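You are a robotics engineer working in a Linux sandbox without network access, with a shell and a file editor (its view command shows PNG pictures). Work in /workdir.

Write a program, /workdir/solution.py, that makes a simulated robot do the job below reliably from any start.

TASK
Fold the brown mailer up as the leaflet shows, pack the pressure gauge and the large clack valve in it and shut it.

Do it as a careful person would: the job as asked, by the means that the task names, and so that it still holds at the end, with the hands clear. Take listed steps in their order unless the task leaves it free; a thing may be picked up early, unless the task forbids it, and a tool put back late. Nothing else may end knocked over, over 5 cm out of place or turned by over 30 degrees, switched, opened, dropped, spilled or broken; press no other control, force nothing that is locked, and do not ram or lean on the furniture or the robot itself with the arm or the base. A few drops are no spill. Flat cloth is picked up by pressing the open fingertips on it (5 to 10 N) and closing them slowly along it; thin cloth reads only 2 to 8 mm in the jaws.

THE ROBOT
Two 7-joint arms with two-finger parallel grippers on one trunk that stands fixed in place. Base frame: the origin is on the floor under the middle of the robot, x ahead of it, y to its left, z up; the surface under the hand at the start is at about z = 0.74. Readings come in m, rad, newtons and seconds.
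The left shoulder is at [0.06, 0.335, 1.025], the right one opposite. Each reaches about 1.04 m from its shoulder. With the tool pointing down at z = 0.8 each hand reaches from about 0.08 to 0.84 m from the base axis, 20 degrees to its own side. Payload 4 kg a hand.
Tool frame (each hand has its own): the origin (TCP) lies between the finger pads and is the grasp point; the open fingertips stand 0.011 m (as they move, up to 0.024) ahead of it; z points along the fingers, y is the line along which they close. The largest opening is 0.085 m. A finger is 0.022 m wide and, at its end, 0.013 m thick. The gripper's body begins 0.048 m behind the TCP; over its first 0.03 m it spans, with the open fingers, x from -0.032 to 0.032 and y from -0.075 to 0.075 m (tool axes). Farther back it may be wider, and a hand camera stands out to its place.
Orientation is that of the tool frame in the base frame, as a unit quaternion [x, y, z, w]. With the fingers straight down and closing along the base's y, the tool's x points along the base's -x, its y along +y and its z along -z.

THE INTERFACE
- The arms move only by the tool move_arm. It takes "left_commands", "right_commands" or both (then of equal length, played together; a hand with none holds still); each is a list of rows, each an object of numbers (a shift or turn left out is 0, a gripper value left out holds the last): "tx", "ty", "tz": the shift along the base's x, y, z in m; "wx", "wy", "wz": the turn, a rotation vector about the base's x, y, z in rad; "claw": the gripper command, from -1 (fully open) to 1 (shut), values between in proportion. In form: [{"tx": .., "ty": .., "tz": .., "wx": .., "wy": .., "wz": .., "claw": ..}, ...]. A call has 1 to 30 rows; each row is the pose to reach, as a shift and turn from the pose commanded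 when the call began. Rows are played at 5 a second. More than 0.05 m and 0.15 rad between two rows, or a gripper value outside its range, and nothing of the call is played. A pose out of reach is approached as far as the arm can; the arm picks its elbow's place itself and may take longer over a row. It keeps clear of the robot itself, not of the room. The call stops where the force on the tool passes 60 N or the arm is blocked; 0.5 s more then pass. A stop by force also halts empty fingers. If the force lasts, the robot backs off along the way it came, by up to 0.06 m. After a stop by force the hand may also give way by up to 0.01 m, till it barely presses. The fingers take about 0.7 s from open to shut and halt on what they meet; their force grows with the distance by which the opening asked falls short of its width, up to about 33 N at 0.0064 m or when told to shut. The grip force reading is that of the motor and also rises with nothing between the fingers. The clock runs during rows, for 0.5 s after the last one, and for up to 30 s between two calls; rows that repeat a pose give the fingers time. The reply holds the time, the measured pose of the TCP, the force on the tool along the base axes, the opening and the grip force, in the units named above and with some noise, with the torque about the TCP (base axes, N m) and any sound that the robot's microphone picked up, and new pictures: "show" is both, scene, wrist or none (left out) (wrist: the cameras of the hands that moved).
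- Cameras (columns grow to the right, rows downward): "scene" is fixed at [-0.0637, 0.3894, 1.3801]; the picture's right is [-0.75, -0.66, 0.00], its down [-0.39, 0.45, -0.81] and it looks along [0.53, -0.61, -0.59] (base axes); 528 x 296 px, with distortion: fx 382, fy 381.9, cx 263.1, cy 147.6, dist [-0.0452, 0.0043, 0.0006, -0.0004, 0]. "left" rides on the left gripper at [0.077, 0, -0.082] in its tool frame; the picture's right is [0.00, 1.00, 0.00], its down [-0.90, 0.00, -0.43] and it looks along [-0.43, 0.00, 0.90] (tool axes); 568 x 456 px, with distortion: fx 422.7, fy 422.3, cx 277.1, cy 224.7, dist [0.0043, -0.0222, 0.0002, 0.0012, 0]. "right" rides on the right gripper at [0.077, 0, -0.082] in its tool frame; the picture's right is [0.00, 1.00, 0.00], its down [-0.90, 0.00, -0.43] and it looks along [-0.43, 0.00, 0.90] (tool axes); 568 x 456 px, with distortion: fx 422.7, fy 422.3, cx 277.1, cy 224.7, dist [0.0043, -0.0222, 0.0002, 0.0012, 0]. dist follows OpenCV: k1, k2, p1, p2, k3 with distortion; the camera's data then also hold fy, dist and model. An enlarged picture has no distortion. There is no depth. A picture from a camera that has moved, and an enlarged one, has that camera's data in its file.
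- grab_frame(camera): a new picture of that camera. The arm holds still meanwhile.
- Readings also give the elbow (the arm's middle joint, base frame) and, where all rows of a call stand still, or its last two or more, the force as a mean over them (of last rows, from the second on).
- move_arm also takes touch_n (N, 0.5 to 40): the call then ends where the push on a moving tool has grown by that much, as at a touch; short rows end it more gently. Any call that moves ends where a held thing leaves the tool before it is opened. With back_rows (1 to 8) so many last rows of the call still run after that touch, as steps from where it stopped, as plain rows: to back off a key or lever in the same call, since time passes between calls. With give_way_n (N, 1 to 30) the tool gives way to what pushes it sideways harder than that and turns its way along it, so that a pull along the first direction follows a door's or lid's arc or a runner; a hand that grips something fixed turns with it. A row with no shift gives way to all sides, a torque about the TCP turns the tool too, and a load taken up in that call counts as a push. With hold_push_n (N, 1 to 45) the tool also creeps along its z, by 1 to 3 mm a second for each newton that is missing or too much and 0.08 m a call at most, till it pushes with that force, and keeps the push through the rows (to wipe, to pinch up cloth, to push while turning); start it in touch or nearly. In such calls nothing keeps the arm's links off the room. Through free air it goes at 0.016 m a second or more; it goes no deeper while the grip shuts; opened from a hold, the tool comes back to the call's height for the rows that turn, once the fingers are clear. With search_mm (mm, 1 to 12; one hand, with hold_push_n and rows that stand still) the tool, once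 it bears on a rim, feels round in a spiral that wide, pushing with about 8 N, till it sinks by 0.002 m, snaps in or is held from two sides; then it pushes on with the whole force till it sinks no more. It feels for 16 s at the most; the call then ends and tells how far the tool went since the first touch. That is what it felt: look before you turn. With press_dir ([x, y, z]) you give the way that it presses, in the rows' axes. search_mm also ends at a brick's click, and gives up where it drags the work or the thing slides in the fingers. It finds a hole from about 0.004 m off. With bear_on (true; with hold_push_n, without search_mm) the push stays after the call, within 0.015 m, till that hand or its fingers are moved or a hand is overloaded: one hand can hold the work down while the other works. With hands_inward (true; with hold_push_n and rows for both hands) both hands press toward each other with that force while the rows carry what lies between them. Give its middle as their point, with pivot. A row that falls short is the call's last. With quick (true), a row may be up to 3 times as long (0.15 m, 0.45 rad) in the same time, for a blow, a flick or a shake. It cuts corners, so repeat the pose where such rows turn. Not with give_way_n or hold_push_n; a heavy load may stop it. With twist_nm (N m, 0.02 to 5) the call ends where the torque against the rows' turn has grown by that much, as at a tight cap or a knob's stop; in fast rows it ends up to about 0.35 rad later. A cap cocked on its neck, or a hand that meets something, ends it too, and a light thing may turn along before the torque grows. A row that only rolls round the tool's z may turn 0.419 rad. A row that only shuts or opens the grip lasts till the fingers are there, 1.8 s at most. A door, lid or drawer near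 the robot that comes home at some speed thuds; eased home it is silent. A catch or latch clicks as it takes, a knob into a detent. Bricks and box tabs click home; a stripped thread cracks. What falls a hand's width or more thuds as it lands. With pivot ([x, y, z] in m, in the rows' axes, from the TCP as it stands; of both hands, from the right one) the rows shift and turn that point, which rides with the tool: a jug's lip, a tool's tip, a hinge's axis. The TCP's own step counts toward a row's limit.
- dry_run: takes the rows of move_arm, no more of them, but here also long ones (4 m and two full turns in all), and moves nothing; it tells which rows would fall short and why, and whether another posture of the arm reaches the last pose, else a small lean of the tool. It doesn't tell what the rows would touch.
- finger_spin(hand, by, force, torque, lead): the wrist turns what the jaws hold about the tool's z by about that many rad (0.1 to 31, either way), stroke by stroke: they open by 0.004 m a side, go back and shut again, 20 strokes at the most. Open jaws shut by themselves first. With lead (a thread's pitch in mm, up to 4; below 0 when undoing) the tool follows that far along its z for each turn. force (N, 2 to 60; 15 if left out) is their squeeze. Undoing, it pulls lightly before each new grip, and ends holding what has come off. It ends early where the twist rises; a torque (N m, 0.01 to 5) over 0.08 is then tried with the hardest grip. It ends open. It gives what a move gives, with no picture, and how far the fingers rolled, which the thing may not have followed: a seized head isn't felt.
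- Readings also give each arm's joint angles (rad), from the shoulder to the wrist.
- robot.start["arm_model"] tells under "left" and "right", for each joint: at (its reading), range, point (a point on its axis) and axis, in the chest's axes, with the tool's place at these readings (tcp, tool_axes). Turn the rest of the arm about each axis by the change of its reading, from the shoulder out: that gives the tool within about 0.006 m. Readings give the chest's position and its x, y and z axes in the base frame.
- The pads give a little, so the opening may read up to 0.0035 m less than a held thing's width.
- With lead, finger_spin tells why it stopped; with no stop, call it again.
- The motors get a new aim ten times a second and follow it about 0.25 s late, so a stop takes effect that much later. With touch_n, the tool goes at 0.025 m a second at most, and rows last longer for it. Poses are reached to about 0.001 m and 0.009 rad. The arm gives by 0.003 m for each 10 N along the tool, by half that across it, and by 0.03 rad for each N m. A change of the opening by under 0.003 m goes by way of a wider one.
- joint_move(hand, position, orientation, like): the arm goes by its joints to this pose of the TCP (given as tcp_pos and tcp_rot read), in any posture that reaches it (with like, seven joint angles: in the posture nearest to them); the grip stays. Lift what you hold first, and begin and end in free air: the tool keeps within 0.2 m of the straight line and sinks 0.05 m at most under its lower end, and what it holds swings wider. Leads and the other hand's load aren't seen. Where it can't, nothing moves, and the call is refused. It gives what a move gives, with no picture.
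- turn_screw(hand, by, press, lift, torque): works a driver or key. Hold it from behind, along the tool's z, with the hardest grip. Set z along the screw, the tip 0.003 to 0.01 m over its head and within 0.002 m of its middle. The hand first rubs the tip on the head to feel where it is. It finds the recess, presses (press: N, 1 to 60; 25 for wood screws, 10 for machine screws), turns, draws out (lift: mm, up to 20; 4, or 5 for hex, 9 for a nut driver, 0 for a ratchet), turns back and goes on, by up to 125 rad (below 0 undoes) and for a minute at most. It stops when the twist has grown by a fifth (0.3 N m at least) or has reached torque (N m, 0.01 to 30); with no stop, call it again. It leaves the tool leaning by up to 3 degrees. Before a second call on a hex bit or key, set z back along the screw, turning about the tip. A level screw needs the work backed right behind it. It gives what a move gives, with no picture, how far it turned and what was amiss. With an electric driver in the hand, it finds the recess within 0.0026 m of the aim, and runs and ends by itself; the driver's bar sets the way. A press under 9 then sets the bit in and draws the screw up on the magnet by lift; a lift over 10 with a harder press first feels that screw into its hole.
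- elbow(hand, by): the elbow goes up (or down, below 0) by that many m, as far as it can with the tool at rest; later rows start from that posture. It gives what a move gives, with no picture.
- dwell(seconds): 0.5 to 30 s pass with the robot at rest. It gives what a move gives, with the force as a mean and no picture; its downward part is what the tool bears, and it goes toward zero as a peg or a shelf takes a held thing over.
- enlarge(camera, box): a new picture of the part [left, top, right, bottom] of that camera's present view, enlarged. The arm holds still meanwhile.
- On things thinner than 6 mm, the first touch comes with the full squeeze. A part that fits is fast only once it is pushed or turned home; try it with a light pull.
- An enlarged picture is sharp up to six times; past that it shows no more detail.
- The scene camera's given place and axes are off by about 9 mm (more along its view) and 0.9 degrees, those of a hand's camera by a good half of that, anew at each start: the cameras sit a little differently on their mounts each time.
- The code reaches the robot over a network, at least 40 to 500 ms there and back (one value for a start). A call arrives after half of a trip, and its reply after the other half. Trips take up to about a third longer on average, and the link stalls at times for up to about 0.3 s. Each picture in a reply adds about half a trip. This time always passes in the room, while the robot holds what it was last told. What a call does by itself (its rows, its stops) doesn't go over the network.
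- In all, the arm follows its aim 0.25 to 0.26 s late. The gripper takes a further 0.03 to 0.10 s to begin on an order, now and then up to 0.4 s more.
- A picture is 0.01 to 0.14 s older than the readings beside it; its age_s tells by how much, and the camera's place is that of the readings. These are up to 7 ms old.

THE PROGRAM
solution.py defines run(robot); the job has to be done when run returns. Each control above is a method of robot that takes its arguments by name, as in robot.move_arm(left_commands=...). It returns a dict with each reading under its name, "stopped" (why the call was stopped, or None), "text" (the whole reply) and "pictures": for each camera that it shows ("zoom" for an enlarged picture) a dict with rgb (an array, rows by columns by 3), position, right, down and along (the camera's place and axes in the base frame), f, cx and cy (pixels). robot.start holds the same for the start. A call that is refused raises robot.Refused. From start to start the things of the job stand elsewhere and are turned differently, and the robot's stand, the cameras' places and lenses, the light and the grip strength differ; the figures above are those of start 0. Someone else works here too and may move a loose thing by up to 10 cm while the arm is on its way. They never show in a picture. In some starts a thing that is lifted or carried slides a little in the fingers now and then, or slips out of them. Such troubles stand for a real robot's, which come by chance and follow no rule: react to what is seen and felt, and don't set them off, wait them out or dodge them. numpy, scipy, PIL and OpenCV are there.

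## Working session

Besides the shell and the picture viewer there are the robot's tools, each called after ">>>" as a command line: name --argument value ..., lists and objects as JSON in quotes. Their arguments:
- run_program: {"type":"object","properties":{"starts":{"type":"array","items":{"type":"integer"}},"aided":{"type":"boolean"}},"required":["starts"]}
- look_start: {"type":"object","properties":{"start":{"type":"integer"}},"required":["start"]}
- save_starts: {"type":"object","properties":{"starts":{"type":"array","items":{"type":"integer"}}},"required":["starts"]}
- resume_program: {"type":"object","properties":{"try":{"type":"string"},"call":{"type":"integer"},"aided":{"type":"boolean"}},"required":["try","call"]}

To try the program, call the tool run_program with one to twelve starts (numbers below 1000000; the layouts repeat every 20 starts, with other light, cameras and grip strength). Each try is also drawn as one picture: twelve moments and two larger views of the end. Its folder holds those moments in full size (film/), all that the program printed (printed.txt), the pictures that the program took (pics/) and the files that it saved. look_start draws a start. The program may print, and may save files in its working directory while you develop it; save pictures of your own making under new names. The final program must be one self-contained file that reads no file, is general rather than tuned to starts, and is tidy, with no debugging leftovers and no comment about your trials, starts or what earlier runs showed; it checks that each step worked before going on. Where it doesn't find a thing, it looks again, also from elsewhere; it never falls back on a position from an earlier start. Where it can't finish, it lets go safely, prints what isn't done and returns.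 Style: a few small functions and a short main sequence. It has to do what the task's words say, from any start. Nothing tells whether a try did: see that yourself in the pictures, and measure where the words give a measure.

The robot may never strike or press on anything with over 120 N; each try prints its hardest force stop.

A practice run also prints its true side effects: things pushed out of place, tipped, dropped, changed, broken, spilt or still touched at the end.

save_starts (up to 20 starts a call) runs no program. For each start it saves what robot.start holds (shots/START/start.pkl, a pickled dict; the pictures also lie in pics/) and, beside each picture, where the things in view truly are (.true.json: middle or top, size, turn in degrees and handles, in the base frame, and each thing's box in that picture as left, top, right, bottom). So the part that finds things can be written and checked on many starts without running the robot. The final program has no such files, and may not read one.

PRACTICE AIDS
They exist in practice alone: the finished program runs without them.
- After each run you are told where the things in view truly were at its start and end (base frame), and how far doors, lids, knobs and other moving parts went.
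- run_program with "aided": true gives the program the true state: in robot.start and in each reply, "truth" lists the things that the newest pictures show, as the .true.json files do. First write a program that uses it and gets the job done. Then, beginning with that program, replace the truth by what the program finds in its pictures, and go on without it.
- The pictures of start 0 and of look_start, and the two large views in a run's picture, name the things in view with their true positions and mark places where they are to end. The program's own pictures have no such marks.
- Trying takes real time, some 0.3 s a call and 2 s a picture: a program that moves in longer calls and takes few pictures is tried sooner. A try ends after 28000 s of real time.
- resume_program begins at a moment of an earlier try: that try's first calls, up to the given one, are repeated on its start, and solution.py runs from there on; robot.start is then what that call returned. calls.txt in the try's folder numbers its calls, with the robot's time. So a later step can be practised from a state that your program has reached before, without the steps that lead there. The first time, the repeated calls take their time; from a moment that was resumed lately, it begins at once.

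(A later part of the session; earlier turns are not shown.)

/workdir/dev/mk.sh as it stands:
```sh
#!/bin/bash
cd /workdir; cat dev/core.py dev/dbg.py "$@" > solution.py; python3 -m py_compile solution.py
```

>>> run_program --starts '[106,86,66,109,101]' --aided true

```text
start 106: the program ran to its end; ended at 75 s after 31 calls; force stops 0; side effects: post gauge is still touched; picture: runs/081_start106/film.png
truly, at the start (base frame, m): brown mailer middle [0.345, -0.204, 0.741], turned -68.0 degrees; pressure gauge middle [0.505, 0.028, 0.748], turned 154.0 degrees; brown mailer inside top [0.349, -0.203, 0.743], turned -68.0 degrees; large clack valve middle [0.445, 0.186, 0.749], turned -87.0 degrees; brown mailer right back ear middle [0.458, -0.269, 0.741], turned to 0.0 degrees (shut 90.0, open 0.0); brown mailer right wall top middle [0.4, -0.341, 0.741], turned to -0.0 degrees (shut 90.0, open 0.0); brown mailer right outer wall middle [0.388, -0.31, 0.741], turned to -0.0 degrees (shut 90.0, open 0.0); whistle bowl middle [0.477, 0.345, 0.799], turned -90.0 degrees; brown mailer right inner wall middle [0.413, -0.372, 0.741], turned to -0.0 degrees (shut 90.0, open 0.0); brown mailer right lid wing middle [0.531, -0.231, 0.741], turned to 0.0 degrees (shut 90.0, open 0.0); brown mailer right front ear middle [0.309, -0.329, 0.741], turned to -0.0 degrees (shut 90.0, open 0.0); brown mailer back wall middle [0.422, -0.174, 0.741], turned to -0.0 degrees (shut 90.0, open 0.0); brown mailer left lid wing middle [0.461, -0.056, 0.741], turned to 0.0 degrees (shut 90.0, open 0.0); brown mailer lid middle [0.496, -0.144, 0.741], turned to -0.0 degrees (shut 90.0, open 0.0); brown mailer front wall middle [0.27, -0.235, 0.741], turned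 to 0.0 degrees (shut 90.0, open 0.0); brown mailer tuck flap middle [0.567, -0.115, 0.741], turned to -0.0 degrees (shut 90.0, open 0.0)
truly, at the end (base frame, m): brown mailer middle [0.345, -0.204, 0.741], turned -68.0 degrees; pressure gauge middle [0.503, 0.029, 0.748], turned 153.0 degrees; brown mailer inside top [0.349, -0.203, 0.743], turned -68.0 degrees; brown mailer left lid wing middle [0.461, -0.056, 0.741], turned to 0.0 degrees (shut 90.0, open 0.0); brown mailer tuck flap middle [0.567, -0.115, 0.741], turned to -0.0 degrees (shut 90.0, open 0.0); brown mailer left back ear middle [0.382, -0.079, 0.741], turned to 0.0 degrees (shut 90.0, open 0.0); brown mailer lid middle [0.496, -0.144, 0.741], turned to -0.0 degrees (shut 90.0, open 0.0); brown mailer back wall middle [0.422, -0.174, 0.741], turned to -0.0 degrees (shut 90.0, open 0.0); brown mailer left wall top middle [0.29, -0.067, 0.741], turned to -0.0 degrees (shut 90.0, open 0.0); brown mailer left inner wall middle [0.278, -0.036, 0.741], turned to -0.0 degrees (shut 90.0, open 0.0); brown mailer left outer wall middle [0.303, -0.098, 0.741], turned to -0.0 degrees (shut 90.0, open 0.0); brown mailer right lid wing middle [0.531, -0.231, 0.741], turned to 0.0 degrees (shut 90.0, open 0.0); brown mailer right back ear middle [0.458, -0.269, 0.741], turned to 0.0 degrees (shut 90.0, open 0.0); brown mailer right inner wall middle [0.413, -0.372, 0.741], turned to -0.0 degrees (shut 90.0, open 0.0); brown mailer right wall top middle [0.4, -0.341, 0.741], turned to -0.0 degrees (shut 90.0, open 0.0); brown mailer left front ear middle [0.232, -0.139, 0.741], turned to -0.0 degrees (shut 90.0, open 0.0)
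truly, parts that move: brown mailer right back ear turns from 90 (shut) to 0 (open) degrees: 0 at the start, 0 to 0 on the way, 0 at the end; brown mailer right wall top turns from 90 (shut) to 0 (open) degrees: -0 at the start, -0 to -0 on the way, -0 at the end; brown mailer right outer wall turns from 90 (shut) to 0 (open) degrees: -0 at the start, -0 to -0 on the way, -0 at the end; brown mailer right inner wall turns from 90 (shut) to 0 (open) degrees: -0 at the start, -0 to -0 on the way, -0 at the end; brown mailer right lid wing turns from 90 (shut) to 0 (open) degrees: 0 at the start, 0 to 0 on the way, 0 at the end; brown mailer right front ear turns from 90 (shut) to 0 (open) degrees: -0 at the start, -0 to -0 on the way, -0 at the end; brown mailer back wall turns from 90 (shut) to 0 (open) degrees: -0 at the start, -0 to -0 on the way, -0 at the end; brown mailer left lid wing turns from 90 (shut) to 0 (open) degrees: 0 at the start, 0 to 0 on the way, 0 at the end
Traceback (most recent call last):
  File "solution.py", line 1186, in run
    try: _run(Spy(robot))
         ~~~~^^^^^^^^^^^^
  File "solution.py", line 1142, in run
    to_do[0][1](job)
    ~~~~~~~~~~~^^^^^
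  File "solution.py", line 1110, in fold_tray
    until_done(lambda attempt: crease_back(job, attempt), 'creasing the back wall', 4)
    ~~~~~~~~~~^^^^^^^^^^^^^^^^^^^^^^^^^^^^^^^^^^^^^^^^^^^^^^^^^^^^^^^^^^^^^^^^^^^^^^^^
  File "solution.py", line 38, in until_done
    check(any(step(attempt) for attempt in range(times)), trouble)
          ~~~^^^^^^^^^^^^^^^^^^^^^^^^^^^^^^^^^^^^^^^^^^^
  File "solution.py", line 38, in <genexpr>
    check(any(step(attempt) for attempt in range(times)), trouble)
              ~~~~^^^^^^^^^
  File "solution.py", line 1110, in <lambda>
    until_done(lambda attempt: crease_back(job, attempt), 'creasing the back wall', 4)
                               ~~~~~~~~~~~^^^^^^^^^^^^^^
  File "solution.py", line 753, in crease_back
    set_out(job)
    ~~~~~~~^^^^^
  File "solution.py", line 684, in set_out
    park(job, crowded[0], room)
    ~~~~^^^^^^^^^^^^^^^^^^^^^^^
  File "solution.py", line 615, in park
    carry(job, name, lambda start: [end], 4, lambda p: norm(p - spot) < 8)
    ~~~~~^^^^^^^^^^^^^^^^^^^^^^^^^^^^^^^^^^^^^^^^^^^^^^^^^^^^^^^^^^^^^^^^^
  File "solution.py", line 584, in carry
    if not pick(job, p, yaw, width):
           ~~~~^^^^^^^^^^^^^^^^^^^^
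  File "solution.py", line 572, in pick
    return job.path('left', [(p + 28 * UP, R)] + far * [(p + 28 * UP + nearer, R)], P, may_stop=True)
                                                 ~~~~^~~~~~~~~~~~~~~~~~~~~~~~~~~~~
TypeError: can't multiply sequence by non-int of type 'numpy.bool'

start 86: the program ran to its end; ended at 95 s after 31 calls; force stops 0; side effects: post gauge is still touched; picture: runs/081_start86/film.png
truly, at the start (base frame, m): brown mailer middle [0.345, -0.204, 0.741], turned -68.0 degrees; pressure gauge middle [0.505, 0.029, 0.748], turned 154.0 degrees; brown mailer inside top [0.349, -0.203, 0.743], turned -68.0 degrees; large clack valve middle [0.445, 0.187, 0.749], turned -87.0 degrees; brown mailer right inner wall middle [0.413, -0.372, 0.741], turned to -0.0 degrees (shut 90.0, open 0.0); brown mailer right wall top middle [0.401, -0.341, 0.741], turned to -0.0 degrees (shut 90.0, open 0.0); brown mailer right outer wall middle [0.388, -0.31, 0.741], turned to -0.0 degrees (shut 90.0, open 0.0); brown mailer right back ear middle [0.458, -0.269, 0.741], turned to 0.0 degrees (shut 90.0, open 0.0); brown mailer left back ear middle [0.382, -0.079, 0.741], turned to 0.0 degrees (shut 90.0, open 0.0); brown mailer left inner wall middle [0.278, -0.036, 0.741], turned to -0.0 degrees (shut 90.0, open 0.0); brown mailer left lid wing middle [0.461, -0.056, 0.741], turned to 0.0 degrees (shut 90.0, open 0.0); brown mailer left wall top middle [0.29, -0.067, 0.741], turned to -0.0 degrees (shut 90.0, open 0.0); brown mailer right lid wing middle [0.531, -0.231, 0.741], turned to 0.0 degrees (shut 90.0, open 0.0); green t-shirt middle [0.407, -0.609, 0.773]; brown mailer right front ear middle [0.309, -0.329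, 0.741], turned to -0.0 degrees (shut 90.0, open 0.0); brown mailer left outer wall middle [0.303, -0.098, 0.741], turned to -0.0 degrees (shut 90.0, open 0.0)
truly, at the end (base frame, m): brown mailer middle [0.345, -0.204, 0.741], turned -68.0 degrees; pressure gauge middle [0.505, 0.029, 0.748], turned 154.0 degrees; brown mailer inside top [0.349, -0.203, 0.743], turned -68.0 degrees; large clack valve middle [0.445, 0.187, 0.749], turned -87.0 degrees; brown mailer left lid wing middle [0.461, -0.056, 0.741], turned to 0.0 degrees (shut 90.0, open 0.0); brown mailer tuck flap middle [0.567, -0.115, 0.741], turned to -0.0 degrees (shut 90.0, open 0.0); brown mailer left back ear middle [0.382, -0.079, 0.741], turned to 0.0 degrees (shut 90.0, open 0.0); brown mailer lid middle [0.496, -0.143, 0.741], turned to -0.0 degrees (shut 90.0, open 0.0); brown mailer back wall middle [0.422, -0.173, 0.741], turned to -0.0 degrees (shut 90.0, open 0.0); brown mailer left wall top middle [0.29, -0.067, 0.741], turned to -0.0 degrees (shut 90.0, open 0.0); brown mailer left inner wall middle [0.278, -0.036, 0.741], turned to -0.0 degrees (shut 90.0, open 0.0); brown mailer left outer wall middle [0.303, -0.098, 0.741], turned to -0.0 degrees (shut 90.0, open 0.0); brown mailer right lid wing middle [0.531, -0.231, 0.741], turned to 0.0 degrees (shut 90.0, open 0.0); brown mailer right back ear middle [0.458, -0.269, 0.741], turned to 0.0 degrees (shut 90.0, open 0.0); brown mailer right inner wall middle [0.413, -0.372, 0.741], turned to -0.0 degrees (shut 90.0, open 0.0); brown mailer right wall top middle [0.401, -0.341, 0.741], turned to -0.0 degrees (shut 90.0, open 0.0)
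truly, parts that move: brown mailer right inner wall turns from 90 (shut) to 0 (open) degrees: -0 at the start, -0 to -0 on the way, -0 at the end; brown mailer right wall top turns from 90 (shut) to 0 (open) degrees: -0 at the start, -0 to -0 on the way, -0 at the end; brown mailer right outer wall turns from 90 (shut) to 0 (open) degrees: -0 at the start, -0 to -0 on the way, -0 at the end; brown mailer right back ear turns from 90 (shut) to 0 (open) degrees: 0 at the start, 0 to 0 on the way, 0 at the end; brown mailer left back ear turns from 90 (shut) to 0 (open) degrees: 0 at the start, 0 to 0 on the way, 0 at the end; brown mailer left inner wall turns from 90 (shut) to 0 (open) degrees: -0 at the start, -0 to -0 on the way, -0 at the end; brown mailer left lid wing turns from 90 (shut) to 0 (open) degrees: 0 at the start, 0 to 0 on the way, 0 at the end; brown mailer left wall top turns from 90 (shut) to 0 (open) degrees: -0 at the start, -0 to -0 on the way, -0 at the end
Traceback (most recent call last):
  File "solution.py", line 1186, in run
    try: _run(Spy(robot))
         ~~~~^^^^^^^^^^^^
  File "solution.py", line 1142, in run
    to_do[0][1](job)
    ~~~~~~~~~~~^^^^^
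  File "solution.py", line 1110, in fold_tray
    until_done(lambda attempt: crease_back(job, attempt), 'creasing the back wall', 4)
    ~~~~~~~~~~^^^^^^^^^^^^^^^^^^^^^^^^^^^^^^^^^^^^^^^^^^^^^^^^^^^^^^^^^^^^^^^^^^^^^^^^
  File "solution.py", line 38, in until_done
    check(any(step(attempt) for attempt in range(times)), trouble)
          ~~~^^^^^^^^^^^^^^^^^^^^^^^^^^^^^^^^^^^^^^^^^^^
  File "solution.py", line 38, in <genexpr>
    check(any(step(attempt) for attempt in range(times)), trouble)
              ~~~~^^^^^^^^^
  File "solution.py", line 1110, in <lambda>
    until_done(lambda attempt: crease_back(job, attempt), 'creasing the back wall', 4)
                               ~~~~~~~~~~~^^^^^^^^^^^^^^
  File "solution.py", line 753, in crease_back
    set_out(job)
    ~~~~~~~^^^^^
  File "solution.py", line 684, in set_out
    park(job, crowded[0], room)
    ~~~~^^^^^^^^^^^^^^^^^^^^^^^
  File "solution.py", line 615, in park
    carry(job, name, lambda start: [end], 4, lambda p: norm(p - spot) < 8)
    ~~~~~^^^^^^^^^^^^^^^^^^^^^^^^^^^^^^^^^^^^^^^^^^^^^^^^^^^^^^^^^^^^^^^^^
  File "solution.py", line 584, in carry
    if not pick(job, p, yaw, width):
           ~~~~^^^^^^^^^^^^^^^^^^^^
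  File "solution.py", line 572, in pick
    return job.path('left', [(p + 28 * UP, R)] + far * [(p + 28 * UP + nearer, R)], P, may_stop=True)
                                                 ~~~~^~~~~~~~~~~~~~~~~~~~~~~~~~~~~
TypeError: can't multiply sequence by non-int of type 'numpy.bool'

start 66: the program ran to its end; ended at 80 s after 31 calls; force stops 0; side effects: post gauge is still touched; picture: runs/081_start66/film.png
truly, at the start (base frame, m): brown mailer middle [0.345, -0.204, 0.741], turned -68.0 degrees; pressure gauge middle [0.505, 0.029, 0.748], turned 154.0 degrees; brown mailer inside top [0.349, -0.203, 0.743], turned -68.0 degrees; large clack valve middle [0.445, 0.187, 0.749], turned -87.0 degrees; whistle bowl middle [0.477, 0.345, 0.799], turned -90.0 degrees; brown mailer right back ear middle [0.458, -0.269, 0.741], turned to 0.0 degrees (shut 90.0, open 0.0); brown mailer right lid wing middle [0.531, -0.231, 0.741], turned to 0.0 degrees (shut 90.0, open 0.0); brown mailer left lid wing middle [0.461, -0.056, 0.741], turned to 0.0 degrees (shut 90.0, open 0.0); brown mailer right wall top middle [0.401, -0.341, 0.741], turned to -0.0 degrees (shut 90.0, open 0.0); brown mailer right outer wall middle [0.388, -0.31, 0.741], turned to -0.0 degrees (shut 90.0, open 0.0); brown mailer right inner wall middle [0.413, -0.372, 0.741], turned to -0.0 degrees (shut 90.0, open 0.0); brown mailer back wall middle [0.422, -0.173, 0.741], turned to -0.0 degrees (shut 90.0, open 0.0); brown mailer lid middle [0.496, -0.143, 0.741], turned to -0.0 degrees (shut 90.0, open 0.0); brown mailer tuck flap middle [0.567, -0.115, 0.741], turned to -0.0 degrees (shut 90.0, open 0.0); brown mailer left back ear middle [0.382, -0.079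, 0.741], turned to 0.0 degrees (shut 90.0, open 0.0); mailer leaflet middle [0.773, -0.165, 0.873], turned -93.0 degrees
truly, at the end (base frame, m): brown mailer middle [0.345, -0.204, 0.741], turned -68.0 degrees; pressure gauge middle [0.507, 0.028, 0.749], turned 152.0 degrees; brown mailer inside top [0.349, -0.203, 0.743], turned -68.0 degrees; large clack valve middle [0.445, 0.187, 0.749], turned -87.0 degrees; brown mailer left lid wing middle [0.461, -0.056, 0.741], turned to 0.0 degrees (shut 90.0, open 0.0); brown mailer tuck flap middle [0.567, -0.115, 0.741], turned to -0.0 degrees (shut 90.0, open 0.0); brown mailer left back ear middle [0.382, -0.079, 0.741], turned to 0.0 degrees (shut 90.0, open 0.0); brown mailer lid middle [0.496, -0.143, 0.741], turned to -0.0 degrees (shut 90.0, open 0.0); brown mailer back wall middle [0.422, -0.173, 0.741], turned to -0.0 degrees (shut 90.0, open 0.0); brown mailer left wall top middle [0.29, -0.067, 0.741], turned to -0.0 degrees (shut 90.0, open 0.0); brown mailer left inner wall middle [0.278, -0.036, 0.741], turned to -0.0 degrees (shut 90.0, open 0.0); brown mailer left outer wall middle [0.303, -0.098, 0.741], turned to -0.0 degrees (shut 90.0, open 0.0); brown mailer right lid wing middle [0.531, -0.231, 0.741], turned to 0.0 degrees (shut 90.0, open 0.0); brown mailer right back ear middle [0.458, -0.269, 0.741], turned to 0.0 degrees (shut 90.0, open 0.0); brown mailer right inner wall middle [0.413, -0.372, 0.741], turned to -0.0 degrees (shut 90.0, open 0.0); brown mailer right wall top middle [0.401, -0.341, 0.741], turned to -0.0 degrees (shut 90.0, open 0.0)
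truly, parts that move: brown mailer right back ear turns from 90 (shut) to 0 (open) degrees: 0 at the start, 0 to 0 on the way, 0 at the end; brown mailer right lid wing turns from 90 (shut) to 0 (open) degrees: 0 at the start, 0 to 0 on the way, 0 at the end; brown mailer left lid wing turns from 90 (shut) to 0 (open) degrees: 0 at the start, 0 to 0 on the way, 0 at the end; brown mailer right wall top turns from 90 (shut) to 0 (open) degrees: -0 at the start, -0 to -0 on the way, -0 at the end; brown mailer right outer wall turns from 90 (shut) to 0 (open) degrees: -0 at the start, -0 to -0 on the way, -0 at the end; brown mailer right inner wall turns from 90 (shut) to 0 (open) degrees: -0 at the start, -0 to -0 on the way, -0 at the end; brown mailer back wall turns from 90 (shut) to 0 (open) degrees: -0 at the start, -0 to -0 on the way, -0 at the end; brown mailer lid turns from 90 (shut) to 0 (open) degrees: -0 at the start, -0 to -0 on the way, -0 at the end
Traceback (most recent call last):
  File "solution.py", line 1186, in run
    try: _run(Spy(robot))
         ~~~~^^^^^^^^^^^^
  File "solution.py", line 1142, in run
    to_do[0][1](job)
    ~~~~~~~~~~~^^^^^
  File "solution.py", line 1110, in fold_tray
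    until_done(lambda attempt: crease_back(job, attempt), 'creasing the back wall', 4)
    ~~~~~~~~~~^^^^^^^^^^^^^^^^^^^^^^^^^^^^^^^^^^^^^^^^^^^^^^^^^^^^^^^^^^^^^^^^^^^^^^^^
  File "solution.py", line 38, in until_done
    check(any(step(attempt) for attempt in range(times)), trouble)
          ~~~^^^^^^^^^^^^^^^^^^^^^^^^^^^^^^^^^^^^^^^^^^^
  File "solution.py", line 38, in <genexpr>
    check(any(step(attempt) for attempt in range(times)), trouble)
              ~~~~^^^^^^^^^
  File "solution.py", line 1110, in <lambda>
    until_done(lambda attempt: crease_back(job, attempt), 'creasing the back wall', 4)
                               ~~~~~~~~~~~^^^^^^^^^^^^^^
  File "solution.py", line 753, in crease_back
    set_out(job)
    ~~~~~~~^^^^^
  File "solution.py", line 684, in set_out
    park(job, crowded[0], room)
    ~~~~^^^^^^^^^^^^^^^^^^^^^^^
  File "solution.py", line 615, in park
    carry(job, name, lambda start: [end], 4, lambda p: norm(p - spot) < 8)
    ~~~~~^^^^^^^^^^^^^^^^^^^^^^^^^^^^^^^^^^^^^^^^^^^^^^^^^^^^^^^^^^^^^^^^^
  File "solution.py", line 584, in carry
    if not pick(job, p, yaw, width):
           ~~~~^^^^^^^^^^^^^^^^^^^^
  File "solution.py", line 572, in pick
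    return job.path('left', [(p + 28 * UP, R)] + far * [(p + 28 * UP + nearer, R)], P, may_stop=True)
                                                 ~~~~^~~~~~~~~~~~~~~~~~~~~~~~~~~~~
TypeError: can't multiply sequence by non-int of type 'numpy.bool'

start 109: the program ran to its end; ended at 76 s after 31 calls; force stops 0; side effects: post clack is still touched; picture: runs/081_start109/film.png
truly, at the start (base frame, m): brown mailer middle [0.44, -0.117, 0.741], turned 144.0 degrees; pressure gauge middle [0.433, 0.112, 0.748], turned -154.0 degrees; brown mailer inside top [0.438, -0.12, 0.743], turned 144.0 degrees; large clack valve middle [0.519, 0.014, 0.749], turned 178.0 degrees; whistle bowl middle [0.577, 0.245, 0.799], turned -90.0 degrees; whistle disc middle [0.509, 0.243, 0.758], turned -90.0 degrees; whistle bell middle [0.583, 0.315, 0.773], turned -90.0 degrees; copper washer middle [0.513, 0.3, 0.759], turned -90.0 degrees; brown mailer left back ear middle [0.475, -0.243, 0.741], turned to 0.0 degrees (shut 90.0, open 0.0); brown mailer left lid wing middle [0.419, -0.304, 0.741], turned to 0.0 degrees (shut 90.0, open 0.0); brown mailer left outer wall middle [0.532, -0.185, 0.741], turned to -0.0 degrees (shut 90.0, open 0.0); brown mailer left wall top middle [0.559, -0.205, 0.741], turned to -0.0 degrees (shut 90.0, open 0.0); brown mailer back wall middle [0.391, -0.183, 0.741], turned to -0.0 degrees (shut 90.0, open 0.0); brown mailer left inner wall middle [0.586, -0.224, 0.741], turned to -0.0 degrees (shut 90.0, open 0.0); brown mailer right front ear middle [0.405, 0.009, 0.741], turned to -0.0 degrees (shut 90.0, open 0.0); brown mailer lid middle [0.344, -0.248, 0.741], turned to -0.0 degrees (shut 90.0, open 0.0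)
truly, at the end (base frame, m): brown mailer middle [0.44, -0.117, 0.741], turned 144.0 degrees; pressure gauge middle [0.433, 0.112, 0.748], turned -154.0 degrees; brown mailer inside top [0.438, -0.12, 0.743], turned 144.0 degrees; large clack valve middle [0.519, 0.018, 0.749], turned -178.0 degrees; brown mailer front wall middle [0.489, -0.051, 0.741], turned to 0.0 degrees (shut 90.0, open 0.0); brown mailer right front ear middle [0.405, 0.009, 0.741], turned to -0.0 degrees (shut 90.0, open 0.0); brown mailer left front ear middle [0.57, -0.113, 0.741], turned to -0.0 degrees (shut 90.0, open 0.0); brown mailer right outer wall middle [0.348, -0.049, 0.741], turned to -0.0 degrees (shut 90.0, open 0.0); brown mailer left outer wall middle [0.532, -0.185, 0.741], turned to -0.0 degrees (shut 90.0, open 0.0); brown mailer right wall top middle [0.321, -0.029, 0.741], turned to -0.0 degrees (shut 90.0, open 0.0); brown mailer left wall top middle [0.559, -0.205, 0.741], turned to -0.0 degrees (shut 90.0, open 0.0); brown mailer right inner wall middle [0.295, -0.01, 0.741], turned to -0.0 degrees (shut 90.0, open 0.0); brown mailer back wall middle [0.391, -0.183, 0.741], turned to -0.0 degrees (shut 90.0, open 0.0); brown mailer left inner wall middle [0.586, -0.224, 0.741], turned to -0.0 degrees (shut 90.0, open 0.0); brown mailer right back ear middle [0.31, -0.121, 0.741], turned to 0.0 degrees (shut 90.0, open 0.0); brown mailer left back ear middle [0.475, -0.243, 0.741], turned to 0.0 degrees (shut 90.0, open 0.0)
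truly, parts that move: brown mailer left back ear turns from 90 (shut) to 0 (open) degrees: 0 at the start, 0 to 0 on the way, 0 at the end; brown mailer left lid wing turns from 90 (shut) to 0 (open) degrees: 0 at the start, 0 to 0 on the way, 0 at the end; brown mailer left outer wall turns from 90 (shut) to 0 (open) degrees: -0 at the start, -0 to -0 on the way, -0 at the end; brown mailer left wall top turns from 90 (shut) to 0 (open) degrees: -0 at the start, -0 to -0 on the way, -0 at the end; brown mailer back wall turns from 90 (shut) to 0 (open) degrees: -0 at the start, -0 to -0 on the way, -0 at the end; brown mailer left inner wall turns from 90 (shut) to 0 (open) degrees: -0 at the start, -0 to -0 on the way, -0 at the end; brown mailer right front ear turns from 90 (shut) to 0 (open) degrees: -0 at the start, -0 to -0 on the way, -0 at the end; brown mailer lid turns from 90 (shut) to 0 (open) degrees: -0 at the start, -0 to -0 on the way, -0 at the end
Traceback (most recent call last):
  File "solution.py", line 1186, in run
    try: _run(Spy(robot))
         ~~~~^^^^^^^^^^^^
  File "solution.py", line 1142, in run
    to_do[0][1](job)
    ~~~~~~~~~~~^^^^^
  File "solution.py", line 1110, in fold_tray
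    until_done(lambda attempt: crease_back(job, attempt), 'creasing the back wall', 4)
    ~~~~~~~~~~^^^^^^^^^^^^^^^^^^^^^^^^^^^^^^^^^^^^^^^^^^^^^^^^^^^^^^^^^^^^^^^^^^^^^^^^
  File "solution.py", line 38, in until_done
    check(any(step(attempt) for attempt in range(times)), trouble)
          ~~~^^^^^^^^^^^^^^^^^^^^^^^^^^^^^^^^^^^^^^^^^^^
  File "solution.py", line 38, in <genexpr>
    check(any(step(attempt) for attempt in range(times)), trouble)
              ~~~~^^^^^^^^^
  File "solution.py", line 1110, in <lambda>
    until_done(lambda attempt: crease_back(job, attempt), 'creasing the back wall', 4)
                               ~~~~~~~~~~~^^^^^^^^^^^^^^
  File "solution.py", line 753, in crease_back
    set_out(job)
    ~~~~~~~^^^^^
  File "solution.py", line 684, in set_out
    park(job, crowded[0], room)
    ~~~~^^^^^^^^^^^^^^^^^^^^^^^
  File "solution.py", line 615, in park
    carry(job, name, lambda start: [end], 4, lambda p: norm(p - spot) < 8)
    ~~~~~^^^^^^^^^^^^^^^^^^^^^^^^^^^^^^^^^^^^^^^^^^^^^^^^^^^^^^^^^^^^^^^^^
  File "solution.py", line 584, in carry
    if not pick(job, p, yaw, width):
           ~~~~^^^^^^^^^^^^^^^^^^^^
  File "solution.py", line 572, in pick
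    return job.path('left', [(p + 28 * UP, R)] + far * [(p + 28 * UP + nearer, R)], P, may_stop=True)
                                                 ~~~~^~~~~~~~~~~~~~~~~~~~~~~~~~~~~
TypeError: can't multiply sequence by non-int of type 'numpy.bool'

start 101: the program ran to its end; ended at 494 s after 197 calls; force stops 0; side effects: post gauge is still touched; picture: runs/081_start101/film.png
truly, at the start (base frame, m): brown mailer middle [0.433, -0.122, 0.741], turned -120.0 degrees; pressure gauge middle [0.436, 0.228, 0.748], turned -113.0 degrees; brown mailer inside top [0.436, -0.124, 0.743], turned -120.0 degrees; large clack valve middle [0.585, 0.238, 0.749], turned -48.0 degrees; brown mailer back wall middle [0.503, -0.163, 0.741], turned to -0.0 degrees (shut 90.0, open 0.0); brown mailer right back ear middle [0.45, -0.251, 0.741], turned to 0.0 degrees (shut 90.0, open 0.0); brown mailer right lid wing middle [0.525, -0.285, 0.741], turned to 0.0 degrees (shut 90.0, open 0.0); brown mailer lid middle [0.573, -0.204, 0.741], turned to -0.0 degrees (shut 90.0, open 0.0); brown mailer right outer wall middle [0.375, -0.22, 0.741], turned to -0.0 degrees (shut 90.0, open 0.0); whistle bowl middle [0.527, 0.395, 0.799], turned -90.0 degrees; brown mailer right wall top middle [0.358, -0.249, 0.741], turned to -0.0 degrees (shut 90.0, open 0.0); brown mailer tuck flap middle [0.639, -0.243, 0.741], turned to -0.0 degrees (shut 90.0, open 0.0); brown mailer left inner wall middle [0.524, 0.034, 0.741], turned to -0.0 degrees (shut 90.0, open 0.0); brown mailer left back ear middle [0.554, -0.074, 0.741], turned to 0.0 degrees (shut 90.0, open 0.0); brown mailer left lid wing middle [0.62, -0.123, 0.741], turned to 0.0 degrees (shut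 90.0, open 0.0); brown mailer right inner wall middle [0.341, -0.278, 0.741], turned to -0.0 degrees (shut 90.0, open 0.0)
truly, at the end (base frame, m): brown mailer middle [0.425, -0.127, 0.741], turned -91.0 degrees; pressure gauge middle [0.436, 0.228, 0.748], turned -113.0 degrees; brown mailer inside top [0.428, -0.127, 0.743], turned -91.0 degrees; large clack valve middle [0.585, 0.238, 0.749], turned -48.0 degrees; brown mailer right lid wing middle [0.483, -0.223, 0.852], turned to 0.1 degrees (shut 90.0, open 0.0); brown mailer right wall top middle [0.423, -0.207, 0.803], turned to 86.5 degrees (shut 90.0, open 0.0); brown mailer right outer wall middle [0.423, -0.211, 0.772], turned to 89.5 degrees (shut 90.0, open 0.0); brown mailer right front ear middle [0.391, -0.207, 0.772], turned to 89.4 degrees (shut 90.0, open 0.0); brown mailer right inner wall middle [0.423, -0.204, 0.773], turned to 92.8 degrees (shut 90.0, open 0.0); whistle disc middle [0.459, 0.393, 0.758], turned -90.0 degrees; whistle bowl middle [0.527, 0.395, 0.799], turned -90.0 degrees; brown mailer lid middle [0.485, -0.129, 0.852], turned to 0.5 degrees (shut 90.0, open 0.0); brown mailer tuck flap middle [0.491, -0.129, 0.928], turned to 1.0 degrees (shut 90.0, open 0.0); brown mailer front wall middle [0.37, -0.126, 0.772], turned to 85.0 degrees (shut 90.0, open 0.0); brown mailer back wall middle [0.479, -0.128, 0.772], turned to 85.0 degrees (shut 90.0, open 0.0); brown mailer left back ear middle [0.458, -0.048, 0.772], turned to 89.4 degrees (shut 90.0, open 0.0)
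truly, parts that move: brown mailer back wall turns from 90 (shut) to 0 (open) degrees: -0 at the start, -0 to 147.1 on the way, 85 at the end; brown mailer right back ear turns from 90 (shut) to 0 (open) degrees: 0 at the start, -25.3 to 150 on the way, 89.4 at the end; brown mailer right lid wing turns from 90 (shut) to 0 (open) degrees: 0 at the start, 0 to 0.1 on the way, 0.1 at the end; brown mailer lid turns from 90 (shut) to 0 (open) degrees: -0 at the start, -0.7 to 9.9 on the way, 0.5 at the end; brown mailer right outer wall turns from 90 (shut) to 0 (open) degrees: -0 at the start, -0.1 to 90.6 on the way, 89.5 at the end; brown mailer right wall top turns from 90 (shut) to 0 (open) degrees: -0 at the start, -1.4 to 95.4 on the way, 86.5 at the end; brown mailer tuck flap turns from 90 (shut) to 0 (open) degrees: -0 at the start, -0 to 3.2 on the way, 1 at the end; brown mailer left inner wall turns from 90 (shut) to 0 (open) degrees: -0 at the start, -0 to 102 on the way, 95.7 at the end
Traceback (most recent call last):
  File "solution.py", line 1186, in run
    try: _run(Spy(robot))
         ~~~~^^^^^^^^^^^^
  File "solution.py", line 1142, in run
    to_do[0][1](job)
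    ~~~~~~~~~~~^^^^^
  File "solution.py", line 1204, in pack
    carry(job,name,lambda s:[(p+n,R),(p,R)],4,lambda q:norm(q-spot)<15)
    ~~~~~^^^^^^^^^^^^^^^^^^^^^^^^^^^^^^^^^^^^^^^^^^^^^^^^^^^^^^^^^^^^^^
  File "solution.py", line 584, in carry
    if not pick(job, p, yaw, width):
           ~~~~^^^^^^^^^^^^^^^^^^^^
  File "solution.py", line 572, in pick
    return job.path('left', [(p + 28 * UP, R)] + far * [(p + 28 * UP + nearer, R)], P, may_stop=True)
                                                 ~~~~^~~~~~~~~~~~~~~~~~~~~~~~~~~~~
TypeError: can't multiply sequence by non-int of type 'numpy.bool'
```

```bash
cd /workdir && ls && ls src my dev | head -120 && wc -l src/*.py && cat src/mk.sh
```

```text
__pycache__
dev
my
pics
runs
shots
solution.py
src
start0
dev:
base.py
base_old.py
chk.py
core.py
dbg.py
e1.py
e2.py
e3.py
e4.py
e5.py
eyes.py
f1.py
f10.py
f11.py
f2.py
f3.py
f4.py
f5.py
f6.py
f7.py
f8.py
f9.py
fits.py
g1.py
g2.py
g3.py
g4.py
geo.py
h1.py
h2.py
hand_rect.py
joints.py
jumps.py
leaf.py
lid.py
lid_old.py
log.py
mk.sh
over.py
reach.py
refit.py
res.py
sheet.py
sol059.py
sol064.py
sol069.py
sol070.py
sol073.py
sol074_dbg.py
sol075_final.py
src075
steps.py
summ.py
t1.py
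t2.py
t3.py
util.py
v1.py
view.py
x1.py
x_base.py
x_inbox.py

my:
a.png
b.png
c1.py
c2.py
cal13.pkl
cal16.pkl
cal18.pkl
cal3.pkl
cal9.pkl
e1.py
e2.py
e3.py
e4.py
e5.py
e6.py
e7.py
e8.py
e9.py
f1.py
f2.py
f3.py
f4.py
f5.py
f6.py
f7.py
f8.py
finds0.pkl
finds1.pkl
finds2.pkl
g1.py
g2.py
g3.py
g4.py
g5.py
g6.py
g7.py
g8.py
g9.py
h1.py
h2.py
h3.py
h4.py
i1.py
i2.py
i3.py
i4.py
i5.py
i6.py
i7.py
lay.py
scenes0.png
scenes1.png
state.py
v106.png
x.py
  214 src/a_core.py
  229 src/b_eyes.py
  247 src/c_place.py
  412 src/d_fold.py
   47 src/e_main.py
   39 src/shim.py
 1188 total
#!/bin/sh
cd /workdir; cat src/a_core.py src/b_eyes.py src/c_place.py src/d_fold.py src/e_main.py > solution.py
[ "$1" = dbg ] && cat src/shim.py >> solution.py
[ -n "$2" ] && cat "$2" >> solution.py
python3 -m py_compile solution.py; wc -l solution.py
```

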